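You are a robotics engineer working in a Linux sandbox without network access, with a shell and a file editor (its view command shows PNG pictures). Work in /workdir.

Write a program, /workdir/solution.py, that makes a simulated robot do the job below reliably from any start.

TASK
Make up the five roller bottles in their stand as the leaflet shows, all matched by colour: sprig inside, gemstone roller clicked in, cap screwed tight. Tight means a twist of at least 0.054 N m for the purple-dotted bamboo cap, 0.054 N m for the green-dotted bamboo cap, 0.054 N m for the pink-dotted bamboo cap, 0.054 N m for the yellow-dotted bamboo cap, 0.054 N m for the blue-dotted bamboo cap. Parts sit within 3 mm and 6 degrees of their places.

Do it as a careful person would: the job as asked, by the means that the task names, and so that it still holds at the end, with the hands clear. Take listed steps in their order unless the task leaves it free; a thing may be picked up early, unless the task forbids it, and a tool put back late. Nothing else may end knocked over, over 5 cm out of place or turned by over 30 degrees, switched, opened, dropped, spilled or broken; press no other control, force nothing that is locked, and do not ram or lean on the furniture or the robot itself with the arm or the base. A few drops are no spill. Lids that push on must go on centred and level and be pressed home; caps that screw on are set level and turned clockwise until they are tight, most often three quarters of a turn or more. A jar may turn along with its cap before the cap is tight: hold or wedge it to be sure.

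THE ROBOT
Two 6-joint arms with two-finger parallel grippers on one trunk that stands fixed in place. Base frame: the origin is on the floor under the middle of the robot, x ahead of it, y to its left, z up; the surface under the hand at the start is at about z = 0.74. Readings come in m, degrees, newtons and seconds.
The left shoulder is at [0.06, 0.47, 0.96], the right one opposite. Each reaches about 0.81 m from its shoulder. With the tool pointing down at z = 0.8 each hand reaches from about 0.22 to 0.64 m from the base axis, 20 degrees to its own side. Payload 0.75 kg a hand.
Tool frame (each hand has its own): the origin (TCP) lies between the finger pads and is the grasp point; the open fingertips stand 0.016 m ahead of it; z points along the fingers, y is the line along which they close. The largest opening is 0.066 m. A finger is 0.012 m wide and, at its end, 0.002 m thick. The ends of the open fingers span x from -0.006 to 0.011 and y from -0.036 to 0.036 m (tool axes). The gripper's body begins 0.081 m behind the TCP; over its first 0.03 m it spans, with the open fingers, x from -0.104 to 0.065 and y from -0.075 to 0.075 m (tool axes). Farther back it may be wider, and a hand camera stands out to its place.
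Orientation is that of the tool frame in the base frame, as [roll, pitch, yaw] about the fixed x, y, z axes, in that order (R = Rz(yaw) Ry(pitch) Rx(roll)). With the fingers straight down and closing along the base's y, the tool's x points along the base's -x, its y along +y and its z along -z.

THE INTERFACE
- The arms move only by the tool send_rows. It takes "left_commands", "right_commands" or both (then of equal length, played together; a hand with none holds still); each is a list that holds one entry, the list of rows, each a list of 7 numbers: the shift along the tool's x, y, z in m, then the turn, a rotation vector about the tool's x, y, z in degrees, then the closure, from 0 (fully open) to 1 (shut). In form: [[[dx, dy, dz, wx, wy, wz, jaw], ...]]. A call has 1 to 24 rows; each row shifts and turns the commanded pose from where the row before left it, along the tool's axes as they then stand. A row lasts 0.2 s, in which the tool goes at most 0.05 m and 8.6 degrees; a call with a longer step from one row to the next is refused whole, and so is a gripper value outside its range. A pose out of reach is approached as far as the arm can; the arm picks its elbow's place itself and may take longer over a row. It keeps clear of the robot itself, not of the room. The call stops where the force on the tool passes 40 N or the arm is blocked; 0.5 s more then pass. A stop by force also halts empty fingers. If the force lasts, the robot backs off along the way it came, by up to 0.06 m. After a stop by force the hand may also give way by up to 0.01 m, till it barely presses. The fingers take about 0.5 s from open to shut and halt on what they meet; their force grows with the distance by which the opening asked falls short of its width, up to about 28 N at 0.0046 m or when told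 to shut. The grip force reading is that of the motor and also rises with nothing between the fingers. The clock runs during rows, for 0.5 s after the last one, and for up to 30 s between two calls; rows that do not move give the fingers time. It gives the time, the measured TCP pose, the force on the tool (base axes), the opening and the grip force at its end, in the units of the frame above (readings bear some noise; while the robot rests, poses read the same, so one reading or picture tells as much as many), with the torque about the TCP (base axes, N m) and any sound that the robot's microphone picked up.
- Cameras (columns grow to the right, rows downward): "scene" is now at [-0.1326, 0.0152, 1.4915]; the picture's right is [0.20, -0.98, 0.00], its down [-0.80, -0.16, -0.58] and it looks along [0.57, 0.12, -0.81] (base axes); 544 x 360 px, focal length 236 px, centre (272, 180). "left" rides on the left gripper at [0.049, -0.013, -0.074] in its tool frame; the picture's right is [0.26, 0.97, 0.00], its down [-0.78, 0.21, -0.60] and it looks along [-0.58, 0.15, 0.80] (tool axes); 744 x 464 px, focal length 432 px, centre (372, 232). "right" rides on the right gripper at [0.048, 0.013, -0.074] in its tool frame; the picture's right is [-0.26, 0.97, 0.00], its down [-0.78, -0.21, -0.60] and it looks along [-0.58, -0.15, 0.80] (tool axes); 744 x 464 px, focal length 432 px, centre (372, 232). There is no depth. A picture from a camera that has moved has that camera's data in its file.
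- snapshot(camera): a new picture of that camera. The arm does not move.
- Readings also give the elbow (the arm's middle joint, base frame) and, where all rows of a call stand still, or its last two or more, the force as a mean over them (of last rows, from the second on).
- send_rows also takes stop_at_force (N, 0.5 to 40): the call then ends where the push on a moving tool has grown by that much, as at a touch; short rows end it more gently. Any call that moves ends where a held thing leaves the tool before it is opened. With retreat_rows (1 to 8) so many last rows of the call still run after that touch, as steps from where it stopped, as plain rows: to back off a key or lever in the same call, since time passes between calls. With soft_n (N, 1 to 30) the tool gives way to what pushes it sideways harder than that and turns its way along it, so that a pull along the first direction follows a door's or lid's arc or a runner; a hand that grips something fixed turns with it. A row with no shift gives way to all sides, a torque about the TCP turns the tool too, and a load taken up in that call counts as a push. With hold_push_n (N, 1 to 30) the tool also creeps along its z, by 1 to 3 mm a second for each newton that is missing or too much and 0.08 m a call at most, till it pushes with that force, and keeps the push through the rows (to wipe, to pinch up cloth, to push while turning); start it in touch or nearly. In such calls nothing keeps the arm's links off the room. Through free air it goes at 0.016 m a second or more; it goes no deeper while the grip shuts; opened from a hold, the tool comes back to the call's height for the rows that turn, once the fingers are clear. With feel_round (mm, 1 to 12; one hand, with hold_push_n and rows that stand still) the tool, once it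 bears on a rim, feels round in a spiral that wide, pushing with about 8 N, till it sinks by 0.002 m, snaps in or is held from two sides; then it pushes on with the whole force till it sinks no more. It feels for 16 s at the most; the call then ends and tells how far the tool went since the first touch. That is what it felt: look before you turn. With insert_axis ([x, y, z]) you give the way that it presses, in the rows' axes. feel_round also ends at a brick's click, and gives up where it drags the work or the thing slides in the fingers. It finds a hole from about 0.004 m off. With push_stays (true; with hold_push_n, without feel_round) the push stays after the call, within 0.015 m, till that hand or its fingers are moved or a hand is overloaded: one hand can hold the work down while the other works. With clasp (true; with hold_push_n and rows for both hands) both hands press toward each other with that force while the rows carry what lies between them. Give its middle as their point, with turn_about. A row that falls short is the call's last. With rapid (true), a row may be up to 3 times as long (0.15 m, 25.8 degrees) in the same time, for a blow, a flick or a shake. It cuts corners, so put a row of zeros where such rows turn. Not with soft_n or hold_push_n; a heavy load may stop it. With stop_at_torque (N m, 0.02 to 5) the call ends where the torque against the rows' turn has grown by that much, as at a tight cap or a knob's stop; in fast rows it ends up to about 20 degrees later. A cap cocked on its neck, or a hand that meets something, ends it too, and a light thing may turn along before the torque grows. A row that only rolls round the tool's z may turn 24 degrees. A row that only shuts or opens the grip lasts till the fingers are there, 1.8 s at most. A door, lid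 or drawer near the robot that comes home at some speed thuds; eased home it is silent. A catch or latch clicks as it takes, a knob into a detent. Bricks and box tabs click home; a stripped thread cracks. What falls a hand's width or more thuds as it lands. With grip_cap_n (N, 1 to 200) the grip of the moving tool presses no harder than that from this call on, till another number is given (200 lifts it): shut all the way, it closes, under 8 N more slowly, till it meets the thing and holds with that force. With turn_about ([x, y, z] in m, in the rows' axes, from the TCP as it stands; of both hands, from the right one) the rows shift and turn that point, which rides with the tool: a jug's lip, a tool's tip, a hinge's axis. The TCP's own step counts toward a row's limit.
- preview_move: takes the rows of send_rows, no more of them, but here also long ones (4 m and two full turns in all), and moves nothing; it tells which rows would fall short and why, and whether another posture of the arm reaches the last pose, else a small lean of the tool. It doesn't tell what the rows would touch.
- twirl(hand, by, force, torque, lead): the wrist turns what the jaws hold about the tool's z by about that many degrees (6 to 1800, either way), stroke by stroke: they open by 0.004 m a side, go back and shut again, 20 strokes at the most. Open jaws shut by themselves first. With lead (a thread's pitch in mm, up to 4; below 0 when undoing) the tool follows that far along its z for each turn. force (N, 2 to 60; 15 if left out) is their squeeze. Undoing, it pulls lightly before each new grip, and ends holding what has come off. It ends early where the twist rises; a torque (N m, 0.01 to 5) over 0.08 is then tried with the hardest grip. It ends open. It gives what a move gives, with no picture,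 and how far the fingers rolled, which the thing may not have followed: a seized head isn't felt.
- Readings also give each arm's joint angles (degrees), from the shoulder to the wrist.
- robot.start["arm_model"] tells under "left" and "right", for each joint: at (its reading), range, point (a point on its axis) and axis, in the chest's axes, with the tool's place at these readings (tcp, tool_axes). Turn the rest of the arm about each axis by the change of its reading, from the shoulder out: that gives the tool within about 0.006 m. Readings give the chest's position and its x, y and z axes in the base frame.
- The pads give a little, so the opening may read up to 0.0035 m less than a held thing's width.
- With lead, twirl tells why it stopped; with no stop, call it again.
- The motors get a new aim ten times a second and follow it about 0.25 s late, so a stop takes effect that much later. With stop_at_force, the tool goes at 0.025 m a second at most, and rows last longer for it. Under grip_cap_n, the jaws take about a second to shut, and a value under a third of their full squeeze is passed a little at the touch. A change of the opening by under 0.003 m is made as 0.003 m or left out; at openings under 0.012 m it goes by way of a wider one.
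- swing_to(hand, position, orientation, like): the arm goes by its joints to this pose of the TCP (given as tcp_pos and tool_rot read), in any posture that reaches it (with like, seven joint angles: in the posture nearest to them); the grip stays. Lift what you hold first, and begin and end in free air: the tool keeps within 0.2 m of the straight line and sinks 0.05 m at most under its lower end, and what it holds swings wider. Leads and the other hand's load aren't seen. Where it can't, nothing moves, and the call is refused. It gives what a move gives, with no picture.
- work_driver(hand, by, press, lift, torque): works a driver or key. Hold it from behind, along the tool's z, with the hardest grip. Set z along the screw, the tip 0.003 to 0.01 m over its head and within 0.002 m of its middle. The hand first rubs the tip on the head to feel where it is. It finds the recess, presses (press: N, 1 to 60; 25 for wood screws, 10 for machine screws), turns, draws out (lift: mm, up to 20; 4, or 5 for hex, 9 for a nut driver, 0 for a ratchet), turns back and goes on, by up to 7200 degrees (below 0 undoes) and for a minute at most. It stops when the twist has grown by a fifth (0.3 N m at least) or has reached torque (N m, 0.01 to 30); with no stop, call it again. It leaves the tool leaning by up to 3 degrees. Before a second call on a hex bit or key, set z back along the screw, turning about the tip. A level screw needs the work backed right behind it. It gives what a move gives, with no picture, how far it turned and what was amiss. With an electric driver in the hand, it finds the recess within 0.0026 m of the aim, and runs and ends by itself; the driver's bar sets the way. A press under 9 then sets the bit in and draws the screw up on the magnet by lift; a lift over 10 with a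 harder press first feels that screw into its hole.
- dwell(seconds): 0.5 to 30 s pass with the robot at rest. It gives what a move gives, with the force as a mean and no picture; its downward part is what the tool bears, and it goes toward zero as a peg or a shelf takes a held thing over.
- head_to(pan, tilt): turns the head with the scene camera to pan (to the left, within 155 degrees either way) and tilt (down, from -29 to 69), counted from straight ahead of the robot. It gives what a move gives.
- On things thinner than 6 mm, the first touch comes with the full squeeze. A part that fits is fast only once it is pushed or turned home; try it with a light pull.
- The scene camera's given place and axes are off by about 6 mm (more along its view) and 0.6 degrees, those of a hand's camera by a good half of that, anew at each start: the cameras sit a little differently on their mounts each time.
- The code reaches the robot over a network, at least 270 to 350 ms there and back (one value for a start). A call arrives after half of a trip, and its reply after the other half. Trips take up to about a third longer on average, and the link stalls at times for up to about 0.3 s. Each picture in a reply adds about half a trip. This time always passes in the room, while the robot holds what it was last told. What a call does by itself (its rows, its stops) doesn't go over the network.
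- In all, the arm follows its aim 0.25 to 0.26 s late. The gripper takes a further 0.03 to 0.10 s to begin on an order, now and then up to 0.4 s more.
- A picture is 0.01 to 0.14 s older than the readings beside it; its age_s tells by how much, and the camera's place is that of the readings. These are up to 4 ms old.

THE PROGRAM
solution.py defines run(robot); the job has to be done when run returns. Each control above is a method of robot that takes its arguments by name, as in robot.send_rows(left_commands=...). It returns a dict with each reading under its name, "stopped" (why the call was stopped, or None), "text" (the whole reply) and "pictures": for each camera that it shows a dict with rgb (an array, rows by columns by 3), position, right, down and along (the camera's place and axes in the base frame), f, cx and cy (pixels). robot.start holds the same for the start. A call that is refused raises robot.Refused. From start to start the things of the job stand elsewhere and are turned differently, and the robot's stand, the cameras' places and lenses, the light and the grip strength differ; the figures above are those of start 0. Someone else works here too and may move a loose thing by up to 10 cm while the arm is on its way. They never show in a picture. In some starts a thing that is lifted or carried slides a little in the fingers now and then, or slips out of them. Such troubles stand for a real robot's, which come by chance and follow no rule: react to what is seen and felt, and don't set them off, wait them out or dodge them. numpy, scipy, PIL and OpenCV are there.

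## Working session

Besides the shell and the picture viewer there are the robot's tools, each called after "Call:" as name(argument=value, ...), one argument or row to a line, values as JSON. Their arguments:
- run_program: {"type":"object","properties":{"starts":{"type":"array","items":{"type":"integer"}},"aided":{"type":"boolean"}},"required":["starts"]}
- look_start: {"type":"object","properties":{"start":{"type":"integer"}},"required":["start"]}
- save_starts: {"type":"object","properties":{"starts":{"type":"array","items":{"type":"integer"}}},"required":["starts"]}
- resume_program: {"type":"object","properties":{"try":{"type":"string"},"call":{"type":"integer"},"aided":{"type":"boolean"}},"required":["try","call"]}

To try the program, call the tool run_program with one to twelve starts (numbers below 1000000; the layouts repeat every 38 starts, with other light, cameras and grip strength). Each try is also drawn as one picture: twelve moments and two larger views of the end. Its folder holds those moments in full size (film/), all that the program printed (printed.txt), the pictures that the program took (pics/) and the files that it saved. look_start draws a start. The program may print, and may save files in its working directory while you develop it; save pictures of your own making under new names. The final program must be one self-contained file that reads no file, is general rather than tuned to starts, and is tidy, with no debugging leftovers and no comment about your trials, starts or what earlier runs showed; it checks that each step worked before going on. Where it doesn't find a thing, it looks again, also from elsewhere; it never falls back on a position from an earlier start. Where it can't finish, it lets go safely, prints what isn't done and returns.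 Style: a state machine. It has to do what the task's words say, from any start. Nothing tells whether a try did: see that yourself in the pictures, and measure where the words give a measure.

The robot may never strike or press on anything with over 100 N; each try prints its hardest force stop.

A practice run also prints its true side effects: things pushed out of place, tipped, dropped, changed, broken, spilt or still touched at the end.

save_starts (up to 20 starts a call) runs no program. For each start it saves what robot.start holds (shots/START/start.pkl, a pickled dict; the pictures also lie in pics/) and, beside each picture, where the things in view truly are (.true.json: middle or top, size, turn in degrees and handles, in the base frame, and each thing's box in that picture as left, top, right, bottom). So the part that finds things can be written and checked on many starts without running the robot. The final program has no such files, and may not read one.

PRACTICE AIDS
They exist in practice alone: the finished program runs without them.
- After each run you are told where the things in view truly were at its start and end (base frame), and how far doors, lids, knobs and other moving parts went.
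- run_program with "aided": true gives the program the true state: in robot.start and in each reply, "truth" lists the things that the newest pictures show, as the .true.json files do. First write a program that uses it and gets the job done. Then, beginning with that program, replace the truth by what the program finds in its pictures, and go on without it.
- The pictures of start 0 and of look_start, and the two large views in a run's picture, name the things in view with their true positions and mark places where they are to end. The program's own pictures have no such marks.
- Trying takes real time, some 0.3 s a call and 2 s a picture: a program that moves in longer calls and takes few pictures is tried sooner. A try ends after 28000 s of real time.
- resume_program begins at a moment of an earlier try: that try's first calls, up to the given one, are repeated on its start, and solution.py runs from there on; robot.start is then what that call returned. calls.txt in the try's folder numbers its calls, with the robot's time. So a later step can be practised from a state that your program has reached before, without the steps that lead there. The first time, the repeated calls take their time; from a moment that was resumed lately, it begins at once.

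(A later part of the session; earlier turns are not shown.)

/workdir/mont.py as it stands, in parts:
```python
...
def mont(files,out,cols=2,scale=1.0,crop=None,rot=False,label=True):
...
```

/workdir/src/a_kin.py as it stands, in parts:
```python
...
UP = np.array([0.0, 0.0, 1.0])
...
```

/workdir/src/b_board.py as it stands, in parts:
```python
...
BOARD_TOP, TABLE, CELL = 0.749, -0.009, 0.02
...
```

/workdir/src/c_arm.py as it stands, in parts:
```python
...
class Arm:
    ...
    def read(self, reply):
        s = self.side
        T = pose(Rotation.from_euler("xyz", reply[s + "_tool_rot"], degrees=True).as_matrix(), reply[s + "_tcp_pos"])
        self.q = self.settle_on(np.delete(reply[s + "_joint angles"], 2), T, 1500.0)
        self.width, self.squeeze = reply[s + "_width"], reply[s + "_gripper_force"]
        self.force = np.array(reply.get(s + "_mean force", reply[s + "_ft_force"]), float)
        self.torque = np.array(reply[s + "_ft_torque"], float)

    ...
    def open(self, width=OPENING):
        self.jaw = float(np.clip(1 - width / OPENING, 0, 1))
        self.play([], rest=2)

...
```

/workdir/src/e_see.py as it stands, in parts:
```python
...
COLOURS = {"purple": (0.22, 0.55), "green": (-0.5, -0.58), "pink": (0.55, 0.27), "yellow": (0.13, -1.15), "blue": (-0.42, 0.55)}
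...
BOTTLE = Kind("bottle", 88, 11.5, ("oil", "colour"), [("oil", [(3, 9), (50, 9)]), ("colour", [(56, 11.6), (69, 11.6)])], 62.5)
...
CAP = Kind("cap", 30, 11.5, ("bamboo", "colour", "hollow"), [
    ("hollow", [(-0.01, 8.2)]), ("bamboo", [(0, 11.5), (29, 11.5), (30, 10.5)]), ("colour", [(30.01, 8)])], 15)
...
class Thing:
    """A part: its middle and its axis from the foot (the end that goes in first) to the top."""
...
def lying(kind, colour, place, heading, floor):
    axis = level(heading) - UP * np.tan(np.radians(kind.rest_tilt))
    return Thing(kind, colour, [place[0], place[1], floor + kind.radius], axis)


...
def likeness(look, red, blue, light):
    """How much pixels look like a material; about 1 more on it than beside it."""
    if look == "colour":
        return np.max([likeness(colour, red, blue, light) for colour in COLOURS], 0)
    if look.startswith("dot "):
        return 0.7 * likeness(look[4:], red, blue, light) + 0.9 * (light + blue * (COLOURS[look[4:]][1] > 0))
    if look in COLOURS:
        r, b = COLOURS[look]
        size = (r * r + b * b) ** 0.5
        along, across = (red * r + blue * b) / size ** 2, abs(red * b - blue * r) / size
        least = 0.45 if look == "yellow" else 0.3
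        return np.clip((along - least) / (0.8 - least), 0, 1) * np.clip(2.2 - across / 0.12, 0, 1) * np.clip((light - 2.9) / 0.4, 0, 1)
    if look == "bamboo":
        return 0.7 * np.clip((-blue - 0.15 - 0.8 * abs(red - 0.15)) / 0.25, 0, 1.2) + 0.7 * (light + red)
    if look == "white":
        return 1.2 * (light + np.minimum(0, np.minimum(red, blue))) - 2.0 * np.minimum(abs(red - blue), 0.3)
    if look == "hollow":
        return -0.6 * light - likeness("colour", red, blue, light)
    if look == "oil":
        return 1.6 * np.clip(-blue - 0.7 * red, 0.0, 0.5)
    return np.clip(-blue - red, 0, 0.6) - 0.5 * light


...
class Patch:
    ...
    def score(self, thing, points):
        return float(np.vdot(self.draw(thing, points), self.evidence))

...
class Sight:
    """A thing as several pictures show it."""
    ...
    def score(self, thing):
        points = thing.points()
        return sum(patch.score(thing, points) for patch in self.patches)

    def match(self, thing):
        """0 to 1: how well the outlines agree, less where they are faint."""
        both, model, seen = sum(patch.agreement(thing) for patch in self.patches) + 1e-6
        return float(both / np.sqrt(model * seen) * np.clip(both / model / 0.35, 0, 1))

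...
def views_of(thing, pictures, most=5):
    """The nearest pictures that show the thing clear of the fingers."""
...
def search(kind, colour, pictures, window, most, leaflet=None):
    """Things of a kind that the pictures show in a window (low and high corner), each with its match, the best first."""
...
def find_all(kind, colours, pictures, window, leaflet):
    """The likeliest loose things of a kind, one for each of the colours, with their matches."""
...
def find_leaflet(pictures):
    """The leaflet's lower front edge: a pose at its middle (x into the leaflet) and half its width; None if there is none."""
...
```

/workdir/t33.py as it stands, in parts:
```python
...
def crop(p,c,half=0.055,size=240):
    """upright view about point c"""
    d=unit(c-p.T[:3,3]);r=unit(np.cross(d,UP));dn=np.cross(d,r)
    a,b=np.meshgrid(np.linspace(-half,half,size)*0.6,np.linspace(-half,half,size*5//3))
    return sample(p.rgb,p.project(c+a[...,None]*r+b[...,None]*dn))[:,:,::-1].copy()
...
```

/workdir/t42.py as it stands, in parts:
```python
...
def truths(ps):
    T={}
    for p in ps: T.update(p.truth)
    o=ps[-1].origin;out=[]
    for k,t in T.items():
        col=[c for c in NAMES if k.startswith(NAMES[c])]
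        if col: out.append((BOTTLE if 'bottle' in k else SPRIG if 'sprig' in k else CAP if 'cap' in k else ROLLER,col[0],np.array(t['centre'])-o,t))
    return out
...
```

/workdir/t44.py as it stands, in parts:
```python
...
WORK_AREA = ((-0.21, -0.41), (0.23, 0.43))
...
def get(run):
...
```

```bash
cd /workdir && cat src/f_plan.py; cat t44.py; cat t33.py t42.py
```

```text
# ---------------------------------------------------------------- what stands where, and the room that it leaves

OTHER_KIT = [(np.array([0.04, y, TABLE]), np.array([0.6, 1.0, z])) for y, z in ((0.422, 0.001), (0.44, 0.037), (0.57, 0.32))]
ROBOT_DECK = (np.array([-1.0, -1.0, 0.0]), np.array([0.203, 1.0, 0.84]))
FOOT_LEVEL = {BOTTLE.name: HOLE_FLOOR, SPRIG.name: 0.01, ROLLER.name: 0.086, CAP.name: 0.087}
NECK_TOP = HOLE_FLOOR + BOTTLE.length
BRUSH = 0.0012  # the heavy board and its strips don't mind a touch, so the fingers may come that much nearer to them


def box_gap(points, box):
    out = np.maximum(box[0] - points, points - box[1])
    out[:, 2] = points[:, 2] - box[1][2]
    return np.linalg.norm(np.maximum(out, 0), axis=1) + np.minimum(out.max(1), 0)


class World:
    """Loose parts lie in the board's frame; those made up in the stand are kept in the stand's frame."""

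    def __init__(self):
        self.loose, self.made, self.stand, self.leaflet = [], {}, None, None

    def in_stand(self, kind, colour):
        return self.made[kind.name, colour].carried(self.stand)

    def seat(self, kind, colour):
        """The pose in which a part is let go at its place."""
        place = apply(self.stand, [HOLE_X, SLOT_Y[colour], 0])
        return standing(kind, colour, place, NECK_TOP - 0.034 if kind is SPRIG else FOOT_LEVEL[kind.name])

    def room(self, without=(), extra=()):
        things = [thing for thing in self.loose if not any(thing is other for other in without)] + list(extra)
        things += [thing.carried(self.stand) for key, thing in self.made.items() if key[0] != SPRIG.name and key not in without]
        return Room(self, things)


class Room:
    """Distances to all that may not be touched; nothing counts as free under an overhang."""

    def __init__(self, world, things):
        self.world, rods = world, [(0, 0, -1, 0, 0, 1, 0.01, 0.01)]
        for thing in things:
            kind = thing.kind
            spans = {BOTTLE: ((0, 0.076, 0.0116), (0.076, 0.088, 0.0075)), ROLLER: ((0, 0.008, 0.005), (0.008, 0.021, 0.0072))}
            for low, high, radius in spans.get(kind, ((0, kind.length, kind.radius),)):
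                rods.append((*thing.at((low + high) / 2), *thing.axis, (high - low) / 2, radius))
        self.rods = np.array(rods)
        self.to_stand = inverse(world.stand) if world.stand is not None else None

    def gaps(self, points):
        low, high = points.min(0) - 0.07, points.max(0) + 0.07
        rods = self.rods[((self.rods[:, :3] > low) & (self.rods[:, :3] < high))[:, :3].all(1)]
        gaps = [np.full(len(points), 0.05)]
        if len(rods):
            d = points[:, None] - rods[:, :3]
            d[..., 2] = np.maximum(d[..., 2], 0)
            along = (d * rods[:, 3:6]).sum(-1)
            a, r = abs(along) - rods[:, 6], np.sqrt(np.maximum((d * d).sum(-1) - along ** 2, 0)) - rods[:, 7]
            gaps.append((np.hypot(np.maximum(a, 0), np.maximum(r, 0)) + np.minimum(np.maximum(a, r), 0)).min(1))
        boxes = [(SPRIG_STRIP, BRUSH), (ROLLER_STRIP, BRUSH)] + [(box, 0.0) for box in OTHER_KIT]
        gaps += [box_gap(points, box) + spare for box, spare in boxes if (box[0] < high).all() and (box[1] > low).all()]
        if self.to_stand is not None:
            gaps.append(box_gap(apply(self.to_stand, points), STAND_BOX))
        if self.world.leaflet is not None:
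            gaps.append(leaflet_gap(points, self.world.leaflet))
        return np.min(gaps, 0)

    def for_hand(self, arm, T, width):
        """The hand's least distance to things, and to the board or table."""
        points = apply(T, hand_points(width))
        outside = (abs(points[:, :2]) - BOARD[1][:2]).max(1)
        floor = (points[:, 2] - np.where(outside < -BRUSH, 0.0, TABLE) - SKIN).min()
        edge = np.where((outside >= -BRUSH) & (points[:, 2] < 0), outside + BRUSH, 1.0).min()
        deck = box_gap(apply(arm.cal.to_base, points), ROBOT_DECK).min()
        return min((self.gaps(points) - SKIN).min(), edge, deck), floor


# ---------------------------------------------------------------- grasps and plans

class Grasp:
    """A way to hold a part: the tool's pose in the part's frame (origin in its middle, z along its axis).

    `lean` is the angle between the fingers and the way to the part's foot; with `ends` the pads close on its ends.
    A `shallow` grasp uses the very tips, which lets the hand slant sideways over a lying part."""

    BITE = {"bottle": 0.0078, "sprig": 0.0025, "roller": 0.0054, "cap": 0.0078}

    def __init__(self, kind, lean, roll, height, cost=0.0, ends=False, shallow=False):
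        self.kind, self.lean, self.roll, self.cost, self.ends, self.shallow = kind, lean, roll, cost, ends, shallow
        sin, cos = np.sin(np.radians(lean)), abs(np.cos(np.radians(lean)))
        beyond = np.clip((self.BITE[kind.name] - 0.005 * cos) / max(sin, 0.4), 0.003, 0.011)
        self.point = np.array([0.004, 0, 0.016 - (0.003 if shallow or (ends and kind is ROLLER) else beyond)])
        R = tool_axes(0, lean, roll + 90 * ends)
        self.T = pose(R, UP * (height - kind.length / 2) - R @ self.point)
        self.width = kind.length if ends else {SPRIG: 0.006, ROLLER: 0.0136 if height > 0.005 else 0.0105}.get(kind, 2 * kind.radius)

    def on(self, thing, spin):
        """The tool's pose. The fingers head toward `spin` on a standing part and slant sideways by it on a lying one."""
        across = turn(thing.axis, spin) @ -UP if thing.lies else level(spin)
        y = unit(np.cross(thing.axis, across))
        return pose(np.array([np.cross(y, thing.axis), y, thing.axis]).T, thing.centre) @ self.T


def fitting_grasps(kind):
    """The grasps from which a part can be put in its place."""
    if kind is BOTTLE:
        return [Grasp(kind, lean, roll, height, abs(lean - 25) / 25 + roll / 180 + 0.6 * (height > 0.065))
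                for lean in (15, 25, 35, 45, 55) for roll in (0, 180) for height in (0.06, 0.069) if roll == 0 or lean > 30]
    if kind is SPRIG:
        return [Grasp(kind, lean, roll, 0.05, abs(lean - 25) / 25 + roll / 120) for lean in (15, 25, 35, 45, 55, 65) for roll in (0, 180)]
    height = 0.0155 if kind is ROLLER else 0.021
    return [Grasp(kind, lean, 180, height, (lean - 38) / 15) for lean in (38, 43, 48)]


def carrying_grasps(kind):
    """Further grasps, good for taking a part somewhere else."""
    height = {BOTTLE: 0.046, SPRIG: 0.04, ROLLER: 0.0135, CAP: 0.015}[kind]
    grasps = [Grasp(kind, lean, roll, height, abs(lean - 90) / 60) for lean in (45, 60, 75, 90, 105, 120, 135, 143) for roll in (0, 180)]
    if kind in (ROLLER, CAP):
        grasps += [Grasp(kind, 90, roll, kind.length / 2, 1.5 if kind is CAP else 3.0, ends=True) for roll in (0, 180)]
    return grasps


def awkward_grasps(kind):
    """Grasps for a part that lies against something."""
    heights = {BOTTLE: (0.03, 0.046, 0.064), SPRIG: (0.03, 0.04, 0.05), ROLLER: (0.002, 0.0135, 0.009, 0.017), CAP: (0.008, 0.015, 0.022)}[kind]
    return [Grasp(kind, lean, roll, height, 3 + abs(lean - 90) / 60 + 100 * abs(height - heights[1]), shallow=True)
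            for lean in (45, 60, 75, 90, 105, 120, 135) for roll in (0, 180) for height in heights]


GRASPS = {kind.name: (fitting_grasps(kind), carrying_grasps(kind), awkward_grasps(kind)) for kind in (BOTTLE, SPRIG, ROLLER, CAP)}
Hold = collections.namedtuple("Hold", "cost arm grasp spin T q opening")
Plan = collections.namedtuple("Plan", "cost pick put goal final")


def posture(arm, T):
    """The better joint angles for a pose, with a cost for nearness to a stretched arm or a straight wrist."""
    best = (np.inf, None)
    for q in arm.cal.joints(T):
        if (q > LOW + 7).all() and (q < HIGH - 7).all() and 27 < q[2] < 160:
            cost = (max(0, 60 - q[2]) / 15) ** 2 + (max(0, 24 - abs(q[4])) / 10) ** 2 + (q[3] / 130) ** 2 + (max(0, abs(q[5]) - 150) / 20) ** 2
            if cost < best[0]:
                best = (cost, q)
    return best


def backed(T):
    """Where the hand waits before it closes in on a grasp."""
    return moved(T, 0.012 * UP - 0.04 * T[:3, 2])


def spins(arm, thing, grasp):
    if thing.lies:
        return (0, -10, 10, -20, 20, -30, 30, -42, 42) if grasp.ends or grasp.shallow else (0,)
    return bearing(thing.centre - arm.cal.shoulder) + np.arange(-120, 121, 12)


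def reachable(arm, thing, grasp):
    """The ways in which the arm reaches a grasp, whatever may be in the way."""
    if not thing.lies and thing.axis[2] * np.cos(np.radians(grasp.lean)) < 0.35:
        return []
    holds = []
    for spin in spins(arm, thing, grasp):
        T = grasp.on(thing, spin)
        cost, q = posture(arm, T)
        if q is not None:
            holds.append(Hold(cost + (abs(spin) / 25 if thing.lies else 0), arm, grasp, spin, T, q, None))
    return holds


def cleared(hold, room, gaps=(0.005, 0.0028, 0.0016), picking=True):
    """The hold with the opening that leaves most room and with the cost of what is lacking; None if it doesn't fit."""
    best = None
    for gap in gaps:
        opening = hold.grasp.width + 2 * gap
        space, floor = room.for_hand(hold.arm, hold.T, opening)
        if floor < (-0.001 if hold.grasp.kind is SPRIG or hold.grasp.shallow else 0.0006) or space < -0.003:
            continue
        if picking and space > 0.0005:
            space = min(space, *(room.for_hand(hold.arm, blend(hold.T, backed(hold.T), t), opening)[0] for t in (0.4, 1.0)))
        cost = hold.cost + (max(0, 0.0042 - space) / 0.0015) ** 2 + max(0, 0.0006 - floor) / 0.001 + (gap < 0.0025) * picking * 2
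        if space > 0.0005 and (best is None or cost < best.cost):
            best = hold._replace(cost=cost, opening=opening)
        if space > 0.0035:
            break
    return best


def cheapest(holds, check, most=1):
    """The best few holds that pass a check which can only add to their cost."""
    passed = []
    for hold in sorted(holds, key=lambda hold: hold.cost):
        if len(passed) >= most and hold.cost >= passed[most - 1].cost:
            break
        hold = check(hold)
        if hold:
            passed = sorted(passed + [hold], key=lambda hold: hold.cost)
    return passed[:most]


class Planner:
    """Finds how to get a loose part to its place: straight there, or by putting it down where it can be taken better."""

    def __init__(self, world, arms, thing, shunned=()):
        self.world, self.arms, self.thing, self.shunned = world, arms, thing, shunned
        self.fitting, self.carrying, self.awkward = GRASPS[thing.kind.name]
        self.room_now, self.room_without = world.room(), world.room(without=[thing])
        self.fits = {}

    def fitting_hold(self, arm, grasp):
        """The best hold at the part's place in the stand."""
        if (arm, grasp) not in self.fits:
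            seat = self.world.seat(self.thing.kind, self.thing.colour or "pink")
            room = self.world.room(without=[self.thing, (BOTTLE.name, self.thing.colour), (ROLLER.name, self.thing.colour)])
            holds = [hold._replace(cost=1.5 * hold.cost + grasp.cost) for hold in reachable(arm, seat, grasp)
                     if posture(arm, moved(hold.T, 0.045 * UP))[1] is not None]
            self.fits[arm, grasp] = (cheapest(holds, lambda hold: cleared(hold, room, (0.003,), False)) or [None])[0]
        return self.fits[arm, grasp]

    def picks(self, arm, grasp):
        holds = reachable(arm, self.thing, grasp)
        holds = [hold._replace(cost=hold.cost + 3 * sum(abs(hold.q - q).max() < 12 for side, q in self.shunned if side == arm.side)) for hold in holds]
        return cheapest(holds, lambda hold: cleared(hold, self.room_now))

    def direct(self):
        plans = []
        for arm, grasp in itertools.product(self.arms, self.fitting if self.thing.colour else []):
            for pick in self.picks(arm, grasp):
                put = self.fitting_hold(arm, grasp)
                if put:
                    plans.append(Plan(pick.cost + put.cost, pick, put, self.world.seat(self.thing.kind, self.thing.colour), True))
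        return min(plans, key=lambda plan: plan.cost, default=None)

    def all_picks(self):
        holds = []
        for grasps in self.carrying + self.fitting, self.awkward:
            if all(hold.cost > 3 for hold in holds):
                holds += [pick._replace(cost=pick.cost + grasp.cost + 0.8 * (grasp in self.fitting and self.thing.lies))
                          for arm in self.arms for grasp in grasps for pick in self.picks(arm, grasp)]
        return sorted(holds, key=lambda hold: hold.cost)

    def resting(self, place, heading):
        if self.thing.kind is BOTTLE and heading is None:
            return standing(BOTTLE, self.thing.colour, place, 0.0)
        return lying(self.thing.kind, self.thing.colour, place, heading, 0.0)

    def free_places(self):
        places = np.array([(x, y, 0.005) for x in np.arange(-0.11, 0.12, 0.03) for y in np.arange(-0.28, 0.29, 0.035)])
        return places[self.room_without.gaps(places) > self.thing.kind.radius + 0.01]

    def is_free(self, goal):
        points = goal.points()[::4]
        return self.room_without.gaps(points).min() > 0.008 and (abs(points[:, :2]) < BOARD[1][:2] - 0.012).all()

    def best_put(self, picks, goal, limit):
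        """The cheapest of the picks that can also set the part down in the goal pose, as (cost, pick, put)."""
        best = (limit, None, None)
        for pick in picks:
            if pick.cost >= best[0]:
                break
            if np.linalg.norm(goal.centre - pick.arm.cal.shoulder) < 0.8:
                holds = [hold for hold in reachable(pick.arm, goal, pick.grasp) if hold.cost + pick.cost < best[0]]
                for put in cheapest(holds, lambda hold: cleared(hold, self.room_without, (0.004,), False)):
                    best = min(best, (pick.cost + put.cost, pick, put), key=lambda option: option[0])
        return best

    def staged(self, picks):
        """A plan that sets the part down so that the next grasp can take it to its place."""
        upright = self.thing.kind is BOTTLE and not self.thing.lies
        goals = []
        for arm in self.arms:
            fits = sorted(filter(None, (self.fitting_hold(arm, grasp) for grasp in self.fitting)), key=lambda hold: hold.cost)
            fits = fits[:2] if upright else [fit for fit in fits if 35 <= fit.grasp.lean <= 55][:3]
            for fit, place in itertools.product(fits, self.free_places()):
                toward = bearing(arm.cal.shoulder - place)
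                for heading in [None] if upright else toward + np.arange(-75, 76, 25):
                    goal = self.resting(place, heading)
                    T = fit.grasp.on(goal, toward + 180 if upright else 0)
                    cost, q = posture(arm, T)
                    cost += fit.cost + 2 * np.linalg.norm(place - self.thing.centre) + 2 * np.linalg.norm(place - fit.T[:3, 3])
                    if q is not None:
                        goals.append((Hold(cost, arm, fit.grasp, 0, T, q, None), goal))
        best, limit = None, 25.0
        for take, goal in sorted(goals, key=lambda pair: pair[0].cost):
            if take.cost + picks[0].cost >= limit - 0.2:
                break
            take = self.is_free(goal) and cleared(take, self.room_without, (0.007,))
            if take:
                cost, pick, put = self.best_put(picks, goal, limit - take.cost)
                if pick:
                    limit = cost + take.cost
                    best = Plan(limit + 3, pick, put, goal, False)
        return best

    def nearer(self, picks, toward):
        """A plan that merely sets the part down in the open, near a point."""
        best, limit = None, 25.0
        for place in sorted(self.free_places(), key=lambda place: np.linalg.norm(place - toward)):
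            detour = 25 * np.linalg.norm(place - toward) + 60 * max(0, 0.04 - self.room_without.gaps(place[None])[0])
            for heading in [None] if self.thing.kind is BOTTLE and not self.thing.lies else range(0, 360, 30):
                goal = self.resting(place, heading)
                if detour + picks[0].cost < limit and np.linalg.norm(goal.centre - self.thing.centre) > 0.03 and self.is_free(goal):
                    cost, pick, put = self.best_put(picks, goal, limit - detour)
                    if pick:
                        limit = cost + detour
                        best = Plan(limit + 8, pick, put, goal, False)
        return best

    def plan(self):
        direct = self.direct()
        if direct and direct.cost < 4.5:
            return direct
        picks = self.all_picks()[:14]
        if not picks:
            return None
        plans = [plan for plan in (direct, self.staged(picks)) if plan]
        if not plans or min(plan.cost for plan in plans) > 14:
            between = sum(arm.cal.shoulder for arm in self.arms) / 2
            plans.append(self.nearer(picks, np.array([-0.04, between[1], 0.0])))
        return min(filter(None, plans), key=lambda plan: plan.cost, default=None)
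from t42 import *
WORK_AREA = ((-0.21, -0.41), (0.23, 0.43))
RUNS=sorted(os.path.basename(d) for r in('031','044') for d in glob.glob(f'runs/{r}_start*'))
def get(run):
    ps=[loadp(p) for p in metas(run)[:24] if p.state=='SURVEY'];f=f'runs/{run}/recal.pkl'
    if not os.path.exists(f):
        C={}
        for p in ps:
            if p.side not in C: C[p.side]=Calibration(p.side,pose(np.eye(3),p.origin+[0.008,-0.006,0]),inverse(forward(p.side,p.q))@p.given)
            C[p.side].learn(p,p.q)
        pickle.dump({s:(c.x,c.gains,c.board,c.given_mount) for s,c in C.items()},open(f,'wb'))
    for s,(x,g,b,m) in pickle.load(open(f,'rb')).items():
        c=Calibration(s,b,m);c.use(x)
        for p in ps:
            if p.side==s: p.tool=c.tool(p.q);p.T=p.tool@c.mount;p.balance(g);p.hidden=hidden_by_fingers(p)
    return ps
def one(run):
    cv2.setNumThreads(1);ps=get(run);T=truths(ps);out=[];t0=time.time();leaf=find_leaflet(ps)
    for kind in KINDS:
        for th,m in find_all(kind,list(COLOURS),ps,WORK_AREA,leaf):
            c=[t for t in T if t[0] is kind and np.linalg.norm(t[2]-th.centre)<0.004]
            col=th.colour or colour_of(th,ps)
            out.append((kind.name,col,m,bool(c) and col in(None,c[0][1]),th.centre*1000,c and np.linalg.norm(c[0][2]-th.centre)*1000))
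    miss=[(t[0].name,t[1],t[2]*1000) for t in T if t[0] in KINDS and not any(o[3] and o[0]==t[0].name and np.linalg.norm(o[4]-t[2]*1000)<4 for o in out)]
    return run,out,miss,time.time()-t0,find_stand(ps,WORK_AREA) is not None
if __name__=='__main__':
    import multiprocessing as mp
    KINDS=[globals()[a] for a in sys.argv[1:]]
    R=mp.Pool(2).map(one,RUNS,1)
    for k in KINDS:
        g=sorted((round(o[2],2),r[0][9:],o[1]) for r in R for o in r[1] if o[0]==k.name and o[3]);b=sorted(((round(o[2],2),r[0][9:],o[1],o[4].round().astype(int).tolist()) for r in R for o in r[1] if o[0]==k.name and not o[3]),key=lambda x:-x[0])
        print(k.name,'good',len(g),'median %.2f'%g[len(g)//2][0],g[:5],'err',np.percentile([o[5] for r in R for o in r[1] if o[0]==k.name and o[3]],[50,95,100]));print('   false',b[:5])
    print('miss',[(r[0][9:],m[0],m[1],m[2].round().astype(int).tolist()) for r in R for m in r[2]]);print('time',np.mean([r[3] for r in R]),'no stand',[r[0] for r in R if not r[4]])
from dev import *
def metas(run):
    M=pickle.load(open(f'/workdir/runs/{run}/meta.pkl','rb'));out=[]
    fs=sorted((f for f in glob.glob(f"/workdir/runs/{run}/pics/*.png") if not os.path.basename(f).startswith('000_')),key=lambda f:int(os.path.basename(f).split('_')[0]))
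    for m in M:
        if m['i']>len(fs): break
        p=mk(m);p.file=fs[m['i']-1];assert p.side in p.file,(p.file,m['i']);out.append(p)
    return out
def loadp(p):
    p.raw=p.rgb=cv2.imread(p.file)[:,:,::-1].copy();p.balance(getattr(p,'gains',np.ones(3)));p.hidden=hidden_by_fingers(p);return p
def crop(p,c,half=0.055,size=240):
    """upright view about point c"""
    d=unit(c-p.T[:3,3]);r=unit(np.cross(d,UP));dn=np.cross(d,r)
    a,b=np.meshgrid(np.linspace(-half,half,size)*0.6,np.linspace(-half,half,size*5//3))
    return sample(p.rgb,p.project(c+a[...,None]*r+b[...,None]*dn))[:,:,::-1].copy()
if __name__=='__main__':
  ims=[]
  for run in ('027_start1','027_start5'):
    for p in metas(run):
        if p.thing and p.thing[0]=='sprig' and p.state=='VERIFY':
            loadp(p);im=crop(p,apply(p.stand,[HOLE_X,SLOT_Y[p.thing[1]],0.055]));cv2.putText(im,'%d %s'%(p.n,p.thing[1]),(3,14),0,.5,(0,255,255));ims.append(im)
            print(run,p.n,p.thing[1],[(k,(np.array(t['centre'])-p.origin)*1000,t['tilt']) for k,t in p.truth.items() if 'sprig' in k and k.startswith(NAMES[p.thing[1]])])
  mont(ims,'v/a.png',5)
from t33 import *
def truths(ps):
    T={}
    for p in ps: T.update(p.truth)
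    o=ps[-1].origin;out=[]
    for k,t in T.items():
        col=[c for c in NAMES if k.startswith(NAMES[c])]
        if col: out.append((BOTTLE if 'bottle' in k else SPRIG if 'sprig' in k else CAP if 'cap' in k else ROLLER,col[0],np.array(t['centre'])-o,t))
    return out
def survey_pics(run):
    ps=[loadp(p) for p in metas(run) if p.state=='SURVEY'][:24]
    for side in('left','right'):
        mine=[p for p in ps if p.side==side];last=mine[-1]
        cal=Calibration(side,np.eye(4),np.eye(4))
        for p in mine: p.balance(getattr(last,'gains',np.ones(3)))
    return ps
if __name__=='__main__':
  ims=[]
  for run,kind,col in (('044_start22',SPRIG,'yellow'),('044_start22',SPRIG,'blue'),('044_start22',SPRIG,'green'),('044_start1035',SPRIG,'yellow'),('044_start22',BOTTLE,'pink'),('044_start8',BOTTLE,'yellow'),('044_start1007',CAP,'purple'),('044_start1013',CAP,'green')):
    ps=survey_pics(run);c=[t[2] for t in truths(ps) if t[0] is kind and t[1]==col][0]
    for p in views_of(Thing(kind,col,c,UP),ps,4):
        im=crop(p,c,0.04 if kind is not BOTTLE else 0.06,120);cv2.putText(im,run[9:]+col[:2],(3,14),0,.45,(0,0,255));ims.append(im)
  mont(ims,'v/a.png',8)
```

```bash
cd /workdir && sed -i 's/g=sorted((round(o\[2\],2),r\[0\]\[9:\],o\[1\])/g=sorted((round(o[2],2),r[0][9:],str(o[1]))/' t44.py && cat dev.py | head -30 && time python t44.py ROLLER CAP
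```

```text
import pickle,cv2,numpy as np,glob,json,sys,os,time
def dev(*a): pass
for _f in ('a_kin','b_board','c_arm','d_shape','e_see','f_plan','g_move'):
    if os.path.exists(f'/workdir/src/{_f}.py'): exec(compile(open(f'/workdir/src/{_f}.py').read(),_f,'exec'))
from mont import mont
np.set_printoptions(precision=2,suppress=True,linewidth=200)
def mk(d):
    p=Picture.__new__(Picture);p.__dict__.update(d);return p
def pics_of(path):
    s=pickle.load(open(path,'rb'));return s,[mk(d) for d in s['pics']]
def survey(n):
    d=sorted(os.path.dirname(f) for f in glob.glob(f'/workdir/runs/*_start{n}/survey.pkl'))[-1];s,ps=pics_of(d+'/survey.pkl')
    fs=[f for f in sorted(glob.glob(d+'/pics/*.png')) if '000_' not in f and 'scene' not in f]
    for p,f in zip(ps,fs): assert p.side in f;p.rgb=cv2.imread(f)[:,:,::-1].copy()
    o=np.array([*s['origin'],0.749]);s['true']={k:(np.array(t['centre'])-o,t['yaw'],t['tilt'],t['size']) for k,t in s['truth'].items()}
    return s,ps
def top(p,z=0.0,px=0.001,lo=(-0.22,-0.5),hi=(0.28,0.5)):
    a,b=np.meshgrid(np.arange(hi[0],lo[0],-px),np.arange(hi[1],lo[1],-px),indexing='ij');uv=p.project(np.stack([a,b,0*a+z],-1))
    return sample(p.rgb,uv),p.within(uv)
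def ortho(p,c,half=0.03,px=0.0002):
    a,b=np.meshgrid(np.arange(half,-half,-px),np.arange(half,-half,-px),indexing='ij')
    im=sample(p.rgb,p.project(np.stack([c[0]+a,c[1]+b,0*a+c[2]],-1)))[:,:,::-1].copy()
    n=im.shape[0]//2;cv2.drawMarker(im,(n,n),(0,0,255),cv2.MARKER_CROSS,8,1);return im
NAMES=dict(purple=('lavender','amethyst','purple'),green=('rosemary','jade','green'),pink=('heather','rose q','pink'),yellow=('goldenrod','citrine','yellow'),blue=('cornflower','lapis','blue-d'))
def true_things(s):
    out=[]
    for k,(c,yaw,tilt,size) in s['true'].items():
        col=[c_ for c_ in NAMES if k.startswith(NAMES[c_])]
        if not col: continue
        kind=BOTTLE if 'bottle' in k else SPRIG if 'sprig' in k else CAP if 'cap' in k else ROLLER
roller good 107 median 0.80 [(0.66, '8', 'purple'), (0.67, '10', 'green'), (0.68, '1013', 'None'), (0.69, '10', 'None'), (0.69, '10', 'pink')] err [0.6  1.09 1.31]
   false [(0.48, '10', None, [222, -210, -2]), (0.48, '1037', 'green', [70, -373, -2]), (0.47, '1004', None, [217, 239, -2]), (0.47, '1021', None, [206, 282, -2]), (0.46, '6', None, [-133, 313, 7])]
cap good 105 median 0.74 [(0.5, '1007', 'yellow'), (0.53, '36', 'yellow'), (0.57, '1035', 'yellow'), (0.59, '5', 'yellow'), (0.6, '4', 'None')] err [0.66 1.33 1.97]
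   false [(0.62, '8', None, [70, -190, 12]), (0.35, '10', 'pink', [-78, 221, 29]), (0.34, '3', 'pink', [-74, 222, 24]), (0.34, '8', None, [-15, -171, 12]), (0.33, '0', None, [192, 236, 3])]
miss [('8', 'cap', 'purple', [128, -162, 11]), ('8', 'roller', 'green', [-124, -184, 7]), ('8', 'cap', 'green', [134, -268, 11]), ('8', 'cap', 'pink', [-36, -289, 12]), ('8', 'roller', 'yellow', [-173, -303, -2]), ('8', 'cap', 'yellow', [70, -184, 12]), ('8', 'cap', 'blue', [-17, -166, 12]), ('1021', 'roller', 'green', [95, 658, 50])]
time 5.273635745048523 no stand []
real	1m13.055s
user	2m13.005s
sys	0m3.499s
```

```bash
cd /workdir && cat > t45.py <<'E'
from t44 import *
ims=[]
for run in ('031_start8','044_start8'):
    ps=get(run);T=truths(ps);print(run,len(ps),[p.n for p in ps][-3:],ps[-1].gains if hasattr(ps[-1],'gains') else None)
    for th,m in find_all(CAP,list(COLOURS),ps,WORK_AREA,find_leaflet(ps)): print('  ',th.centre*1000,th.axis,round(m,2))
    for t in T:
        if t[0] is CAP:
            print(t[1],t[2]*1000,t[3]['tilt'])
            if t[1] in('pink','blue'):
                for p in views_of(Thing(CAP,t[1],t[2],UP),ps,4): ims.append(crop(p,t[2],0.04,120))
mont(ims,'v/a.png',8)
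E
python t45.py
```

```text
031_start8 24 [62, 64, 67] None
   [  70.34 -190.12   11.5 ] [ 1.   -0.06  0.  ] 0.62
   [ -15.19 -170.98   11.5 ] [-0.82 -0.57  0.  ] 0.34
   [20.16 94.71 13.92] [-0.   -0.15  0.99] 0.29
   [ 19.66 -62.79  11.5 ] [-0.05 -1.    0.  ] 0.0
   [-77.28 283.2   29.5 ] [-0.03  1.    0.  ] 0.0
   [-71.54 155.77  29.5 ] [-0.19  0.98  0.  ] 0.0
purple [ 128. -162.   11.] 90
green [ 134. -268.   11.] 91
pink [ -36. -289.   12.] 90
yellow [  70. -184.   12.] 90
blue [ -17. -166.   12.] 90
044_start8 24 [59, 61, 63] [1.   1.   1.01]
   [ -16.72 -165.33   11.5 ] [-0.86 -0.51  0.  ] 0.75
   [ -36.   -289.25   11.5 ] [-0.98  0.2   0.  ] 0.75
   [  69.74 -183.78   11.5 ] [ 0.99 -0.1   0.  ] 0.72
   [ 135.79 -267.99   11.5 ] [ 0.97 -0.23  0.  ] 0.7
   [ 128.62 -162.05   11.5 ] [ 0.87 -0.49  0.  ] 0.64
   [-78.98 273.42  29.5 ] [-0.19 -0.98  0.  ] 0.0
purple [ 128. -162.   11.] 90
green [ 134. -268.   11.] 91
pink [ -36. -289.   12.] 90
yellow [  70. -184.   12.] 90
blue [ -17. -166.   12.] 90
```

View /workdir/v/a.png

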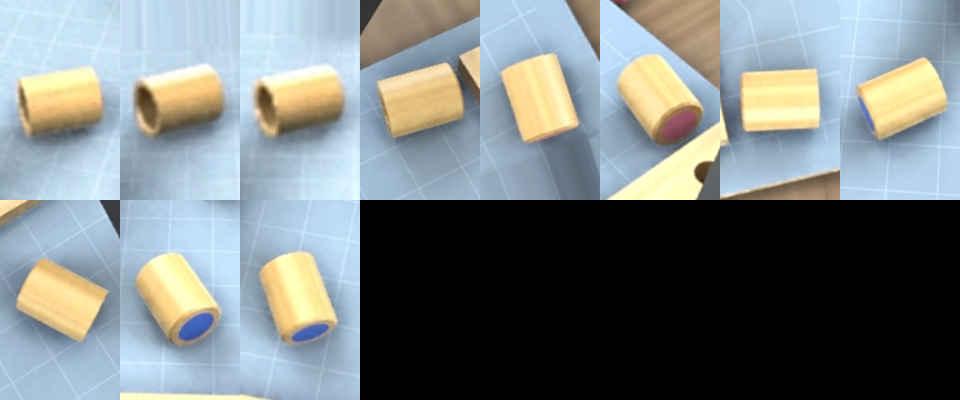

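```bash
cd /workdir && cat > t46.py <<'E'
from t44 import *
ps=get('044_start22');T=truths(ps)
t=[t for t in T if t[0] is BOTTLE and t[1]=='pink'][0];print(t)
ims=[]
for h in (0,180):
    th=lying(BOTTLE,'pink',t[2],h,TABLE);v=views_of(th,ps,4);S=Sight(v,th,fine=False);print(h,S.match(th),S.score(th))
    if h==0:
      for p in S.patches:
        ims+=[cv2.resize(x,None,fx=3,fy=3) for x in(p.rgb[:,:,::-1].copy(),np.clip(np.dstack([p.evidence[...,0],p.evidence[...,1],0*p.evidence[...,1]])*400+60,0,255).astype(np.uint8))]
print([(r[0].centre*1000,r[0].axis,r[1]) for r in search(BOTTLE,'pink',ps,WORK_AREA,4,find_leaflet(ps))])
H=max(i.shape[0] for i in ims);W=max(i.shape[1] for i in ims)
mont([cv2.copyMakeBorder(i,0,H-i.shape[0],0,W-i.shape[1],0) for i in ims],'v/a.png',4)
E
python t46.py
```

```text
(<dev.Kind object at 0x7fd73609acf0>, 'pink', array([0.19, 0.16, 0.  ]), {'name': 'heather roller bottle', 'centre': [0.616, 0.198, 0.751], 'size': [0.023, 0.023, 0.088], 'yaw': -90.0, 'tilt': 90, 'foot_top_z': [0.735, 0.768], 'n': 64})
0 0.4883577227592468 199.55814361572266
180 0.021618373692035675 23.74648380279541
[(array([-70.18, 223.93,  62.  ]), array([0., 0., 1.]), 0.0), (array([177.75, 176.56,  35.  ]), array([0., 0., 1.]), 0.0), (array([ 197.45, -158.67,   35.  ]), array([0., 0., 1.]), 0.0), (array([  47.72, -261.31,   44.  ]), array([0., 0., 1.]), 0.0), (array([  35.34, -260.82,   11.5 ]), array([-0.99,  0.14,  0.  ]), 0.0), (array([186.09, 173.02,   2.5 ]), array([0.93, 0.35, 0.  ]), 0.0), (array([-59.12, 223.86,  29.5 ]), array([-0.95, -0.32,  0.  ]), 0.0), (array([27.37, 34.  , 11.5 ]), array([ 0.28, -0.96,  0.  ]), 0.0)]
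```

View /workdir/v/a.png

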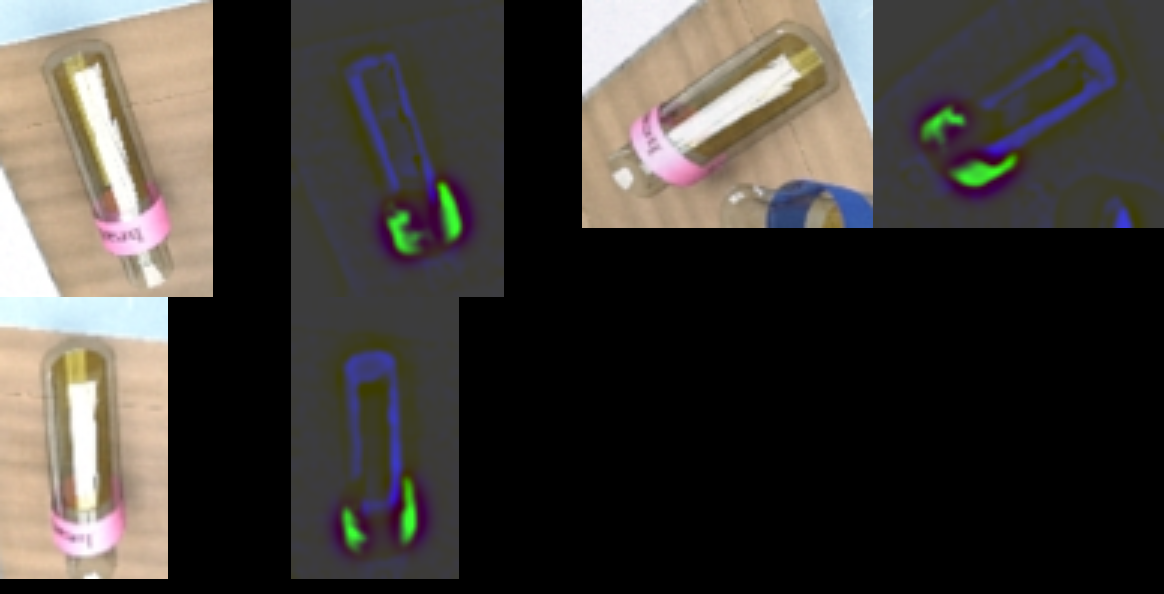

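```bash
cd /workdir && python - <<'E'
s=open('src/e_see.py').read()
s=s.replace("""        least = 0.45 if look == "yellow" else 0.3
""","""        least = 0.45 if look == "yellow" else 0.3
        if look in ("pink", "purple"):
            along = along * (1 + np.clip((light - 4.9) / 0.4, 0, 1))  # they pale in strong light
""")
open('src/e_see.py','w').write(s)
E
sed -i "s/^RUNS=.*/RUNS=sorted(os.path.basename(d) for r in('031','044') for d in glob.glob(f'runs\/{r}_start*') if '031_start8' not in d)/" t44.py; time python t44.py BOTTLE SPRIG ROLLER CAP
```

```text
bottle good 105 median 0.66 [(0.52, '1013', 'green'), (0.53, '22', 'yellow'), (0.54, '3', 'purple'), (0.56, '1035', 'green'), (0.57, '10', 'green')] err [0.6  1.33 2.34]
   false []
sprig good 105 median 0.67 [(0.32, '22', 'yellow'), (0.36, '1035', 'yellow'), (0.42, '1007', 'green'), (0.46, '22', 'green'), (0.47, '1019', 'yellow')] err [0. 0. 0.]
   false []
roller good 105 median 0.81 [(0.67, '10', 'green'), (0.68, '1013', 'None'), (0.69, '10', 'None'), (0.69, '10', 'pink'), (0.69, '1021', 'pink')] err [0.57 1.08 1.31]
   false [(0.48, '10', None, [222, -210, -2]), (0.48, '1037', 'green', [70, -373, -2]), (0.47, '1004', None, [217, 239, -2]), (0.47, '1021', None, [206, 282, -2]), (0.46, '6', None, [-133, 313, 7])]
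cap good 105 median 0.74 [(0.5, '1007', 'yellow'), (0.53, '36', 'yellow'), (0.57, '1035', 'yellow'), (0.59, '5', 'yellow'), (0.6, '4', 'None')] err [0.64 1.33 1.97]
   false [(0.37, '10', 'pink', [-78, 222, 29]), (0.33, '0', None, [192, 236, 3]), (0.32, '3', 'pink', [-74, 223, 25]), (0.31, '2', 'pink', [-75, 223, 23]), (0.31, '5', 'pink', [-76, 223, 24])]
miss [('1021', 'roller', 'green', [95, 658, 50])]
time 11.77047806694394 no stand []
real	2m21.899s
user	4m18.768s
sys	0m3.212s
```

```bash
cd /workdir && grep -l "SPRIG\|sprig" src/x2*.py; ls -d runs/03[3-9]* runs/04*_start0; for f in $(grep -l "0.0115\|11.5" src/x2*.py); do echo "== $f"; cat $f; done | head -80
```

```text
src/x2.py
src/x21.py
src/x22.py
src/x23.py
src/x24.py
runs/033_start5
runs/033_start6
runs/033_start7
runs/034_start5
runs/034_start6
runs/035_start5
runs/036_start5
runs/036_start6
runs/037_start0
runs/038_start0
runs/039_start0
runs/040_start0
runs/041_start0
```

```bash
cd /workdir && cat src/x24.py; cat src/x23.py; grep -h "RES" runs/036_start5/log.txt | cut -c1-260 | head -24; cat src/x20.py | head -30
```

```text
ORDER=(SPRIG,)
def _plan(self):
    P=Planner(self.world,self.arms,self.thing);h=sorted((p._replace(cost=p.cost+g.cost) for a in self.arms for g in P.fitting for p in P.picks(a,g)),key=lambda h:h.cost)
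    self.way=Plan(0,h[0],h[0],self.thing,False);return State.PICK
def _pick(self):
    pick, thing = self.way.pick, self.thing
    arm, grasp = pick.arm, pick.grasp
    self.use(arm);arm.open(pick.opening)
    travel(arm, self.world.room(), arm.joints(backed(pick.T), pick.q))
    seen,match=still_there(thing,[arm.look(),self.picture])
    if match>0.3: thing.centre=seen.centre
    close_in(arm, grasp.on(thing, pick.spin), grasp.point)
    out=[]
    for w0 in (16,16,16,10.5,10.5,10.5):
        arm.open(w0/1000);arm.jaw=1-5.6/66;arm.play([],rest=2,grip_cap_n=200);out.append('%.1f/%.1f'%(arm.width*1000,arm.squeeze))
    arm.open(0.016)
    log('RES',thing.colour,' | '.join(out))
    self.let_go(0,backed(arm.T))
    if len(self.given_up)==2:
        for w0 in (16,12.5,10.5,9):
            out=[]
            for i in range(10): arm.open(w0/1000);a=arm.width;arm.open(0.0056);out.append('%.1f>%.1f'%(a*1000,arm.width*1000))
            log('RES empty',w0,' '.join(out))
    self.given_up.add(thing.colour)
    return State.CHOOSE
Job.plan,Job.pick=_plan,_pick
_s=Job.survey
def _survey(self):
    global ORDER
    ORDER=(BOTTLE,SPRIG,ROLLER,CAP);r=_s(self);ORDER=(SPRIG,);self.given_up={'green'};return r
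Job.survey=_survey

Job.recover=lambda self: State.DONE
Job.finish=lambda self: State.DONE
ORDER=(SPRIG,)
def _plan(self):
    P=Planner(self.world,self.arms,self.thing);h=sorted((p._replace(cost=p.cost+g.cost) for a in self.arms for g in P.fitting for p in P.picks(a,g)),key=lambda h:h.cost)
    self.way=Plan(0,h[0],h[0],self.thing,False);return State.PICK
def _pick(self):
    pick, thing = self.way.pick, self.thing
    arm, grasp = pick.arm, pick.grasp
    self.use(arm);arm.open(pick.opening)
    travel(arm, self.world.room(), arm.joints(backed(pick.T), pick.q))
    seen,match=still_there(thing,[arm.look(),self.picture])
    if match>0.3: thing.centre=seen.centre
    close_in(arm, grasp.on(thing, pick.spin), grasp.point)
    out=[]
    def go(rows,**k):
        t0=D.clock;r=self.call('send_rows',**{arm.side+'_commands':[rows]},**k);D.clock=r['clock'];return '%.1f:%.1f/%.0f'%(r['clock']-t0,arm.width*1000,arm.squeeze)
    D.clock=0
    Z=lambda w:[0.0]*6+[1-w/66]
    for c,w0 in ((3,16),(3,24),(9,24)):
        for rep in range(2):
            out=[]
            for n in range(1,9):
                go([Z(w0)]*2);out.append(go([[0,0,0,0,0,0.02*(-1)**i,1.0] for i in range(n)],grip_cap_n=c))
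            log('RES prof',c,w0,' '.join(out))
    for c in (2,3.5,5):
        for w0 in (16,12.5,10):
            out=[]
            for n in range(12):
                go([Z(w0)]*2);out.append(go([Z(0)],grip_cap_n=c))
            log('RES stat',c,w0,' '.join(out))
    arm.open(0.016)
    return State.DONE
Job.plan,Job.pick=_plan,_pick
_s=Job.survey
def _survey(self):
    global ORDER
    ORDER=(BOTTLE,SPRIG,ROLLER,CAP);r=_s(self);ORDER=(SPRIG,);self.given_up={'pink','yellow','blue','green'};return r
Job.survey=_survey

Job.recover=lambda self: State.DONE
RES yellow 6.2/0.5 | 5.2/1.6 | 5.2/1.8 | 5.8/0.1 | 5.8/0.1 | 5.6/0.2
def run(robot):
    j=Job(robot)
    for a in j.arms: a.cal=Calibration(a.side,pose(np.eye(3),[0.425,-0.015,0.749]),a.mount)
    arm=j.arms[1];j.arm=arm
    def sw(q,tag):
        q=np.array(q,float);T=forward(arm.side,q);ang=Rotation.from_matrix(T[:3,:3]).as_euler('xyz',degrees=True);q0=arm.q.copy()
        try:
            r=j.call('swing_to',hand=arm.side,position=T[:3,3].tolist(),orientation=ang.tolist(),like=np.insert(q,2,0).tolist());arm.aim=q
            log(tag,'ok',q0,'->',q,'got',arm.q,'z',mm(arm.T[:3,3]),r['clock'])
        except robot.Refused as e: log(tag,'REFUSED',q0,'->',q,mm(arm.cal.tool(q)[:3,3]),str(e)[:400])
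    def tr(q,tag):
        q=np.array(q,float);q0=arm.q.copy()
        try: arm.trace(joint_line(arm,arm.q,q))
        except Trouble as e: log(e)
        log(tag,'rows',q0,'->',q,'got',arm.q)
    j.arms[0].swing(PARKED)
    for q4,q6 in ((0,0),(-50,45),(-90,0),(-125,57)):
        A=lambda q5:[52,10,100,q4,q5,q6]
        sw(A(35),'start')
        for span in (14,25,40):
            sw(A(span),' to+');sw(A(-span),' flip%d'%span);sw(A(span),' back%d'%span)
        sw(A(30),' to+');tr(A(-30),' R');tr(A(30),' R')
```

```bash
cd /workdir && sed -n '10,26p' src/x22.py; grep -h "RES" runs/034_start5/log.txt runs/036_start6/log.txt | cut -c1-200 | head -26; cat runs/036_start*/printed.txt | head
```

```text
    seen,match=still_there(thing,[arm.look(),self.picture])
    if match>0.3: thing.centre=seen.centre
    close_in(arm, grasp.on(thing, pick.spin), grasp.point)
    out=[]
    for c,w in ((2,5.4),(2,5.0),(200,5.0),(2,5.0)):
        arm.jaw=1-w/66;r=arm.play([],rest=3,grip_cap_n=c);a=(arm.width*1000,arm.squeeze);t=''
        if len(out)<2:
            arm.glide(0.009*UP);self.call('snapshot',camera=arm.side);t=' z%.0f w%.1f f%.1f'%(true_of(SPRIG,thing.colour)[0][2]*1000-31,arm.width*1000,arm.squeeze);arm.place(grasp.point,apply(grasp.on(thing,pick.spin),grasp.point),0.001,0.001,2)
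        out.append('c%d/%.1f w%.1f f%.1f'%(c,w,*a)+t);arm.open(pick.opening)
    log('RES',thing.colour,' | '.join(out))
    self.let_go(0,backed(arm.T));arm.jaw=1-5/66;arm.play([],rest=3,grip_cap_n=2);log('RES empty w%.1f f%.1f'%(arm.width*1000,arm.squeeze));self.given_up.add(thing.colour)
    return State.CHOOSE
Job.plan,Job.pick=_plan,_pick
_s=Job.survey
def _survey(self):
    global ORDER
    ORDER=(BOTTLE,SPRIG,ROLLER,CAP);r=_s(self);ORDER=(SPRIG,);return r
RES yellow c2/5.4 w6.0 f0.0 z0 w6.0 f0.0 | c2/5.0 w5.4 f0.5 z9 w5.4 f0.5 | c200/5.0 w5.0 f1.6 | c2/5.0 w5.2 f0.4
RES empty w4.6 f0.0
RES blue c2/5.4 w6.4 f2.1 z10 w6.4 f1.9 | c2/5.0 w4.6 f0.8 z7 w4.8 f1.9 | c200/5.0 w5.8 f0.0 | c2/5.0 w5.0 f0.8
RES empty w4.8 f0.0
RES pink c2/5.4 w6.2 f0.1 z0 w6.2 f0.2 | c2/5.0 w5.0 f1.4 z9 w5.2 f0.8 | c200/5.0 w4.8 f2.5 | c2/5.0 w4.8 f1.3
RES empty w3.8 f0.1
RES pink 5.9/3.2 | 6.6/0.0 | 5.5/1.7 | 5.9/1.5 | 5.9/1.0 | 5.9/0.9
RES yellow 6.2/1.5 | 5.9/0.4 | 5.9/0.9 | 5.9/0.4 | 5.1/1.5 | 5.1/1.6
RES empty 16 16.4>6.2 16.4>4.7 15.6>5.5 16.4>4.7 15.6>5.5 16.4>5.1 16.0>5.9 15.6>5.5 16.4>4.7 16.0>5.5
RES empty 12.5 12.5>5.1 12.1>6.6 12.5>5.1 12.1>5.9 12.9>5.9 12.9>5.9 12.9>5.5 12.5>5.5 12.5>6.6 12.5>5.1
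RES empty 10.5 10.1>6.2 10.5>4.7 10.5>5.5 10.5>5.1 10.9>5.9 10.9>5.9 10.9>5.9 10.9>5.5 10.5>5.5 10.1>6.6
RES empty 9 9.0>6.2 8.2>4.7 9.4>6.6 9.0>5.9 9.7>6.2 9.0>5.5 9.0>6.2 8.6>5.1 8.2>6.2 8.6>5.1
RES blue 5.9/3.4 | 6.2/0.0 | 6.6/0.1 | 5.5/0.9 | 5.5/0.8 | 5.5/1.3
RES pink 6.6/0.0 | 5.5/1.7 | 5.5/1.8 | 5.5/1.8 | 5.5/1.7 | 5.5/1.0
RES yellow 5.5/1.7 | 6.6/0.1 | 5.5/1.2 | 5.5/0.7 | 5.5/0.3 | 5.5/0.5
RES empty 16 16.4>4.7 16.0>5.9 15.6>5.5 16.4>4.7 16.0>5.5 15.6>5.1 16.0>6.2 16.4>6.2 16.4>4.7 15.6>5.1
RES empty 12.5 12.1>6.2 12.5>5.1 12.9>5.9 12.9>5.5 12.5>5.1 12.1>6.2 12.1>6.6 12.5>5.1 12.1>5.9 12.9>5.9
RES empty 10.5 10.9>5.9 10.9>5.9 10.5>5.5 10.5>4.7 10.5>5.5 10.5>5.1 10.9>5.9 10.9>5.9 10.9>5.5 10.5>5.1
RES empty 9 8.2>6.6 9.0>5.9 9.7>5.5 9.0>6.2 8.2>5.5 8.6>5.5 8.6>5.1 8.2>4.7 9.4>6.6 9.0>6.2
RES purple 4.3/27.4 | 5.9/4.0 | 6.2/1.7 | 6.2/1.5 | 5.9/4.0 | 5.9/4.2
RES pink 5.9/0.5 | 5.5/1.1 | 5.5/1.0 | 5.5/1.3 | 5.5/1.5 | 5.5/0.9
RES yellow 5.5/1.2 | 5.5/1.6 | 5.5/2.0 | 5.9/0.9 | 5.9/1.1 | 5.5/0.5
RES empty 16 15.6>5.1 16.0>6.2 16.4>6.2 16.4>5.1 16.0>5.9 15.6>5.5 16.4>5.1 16.0>5.9 15.6>5.5 16.4>4.7
RES empty 12.5 12.9>5.9 12.9>5.5 12.5>4.7 12.9>5.5 12.5>5.1 12.9>5.9 12.9>5.9 12.9>5.5 12.5>5.1 12.9>5.9
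RES empty 10.5 10.9>5.5 10.5>5.1 10.1>6.2 10.1>6.6 10.5>5.1 10.1>6.2 10.5>5.1 10.1>6.2 10.1>6.2 10.1>6.2
RES empty 9 8.6>5.1 10.1>4.7 9.4>5.1 9.7>5.9 9.4>4.7 9.4>4.7 9.4>4.7 9.4>5.1 8.2>6.2 9.0>5.5
pick (pink sprig): stopped in row 1 (left hand): the held thing left the tool; the commanded pose is now the measured one
```

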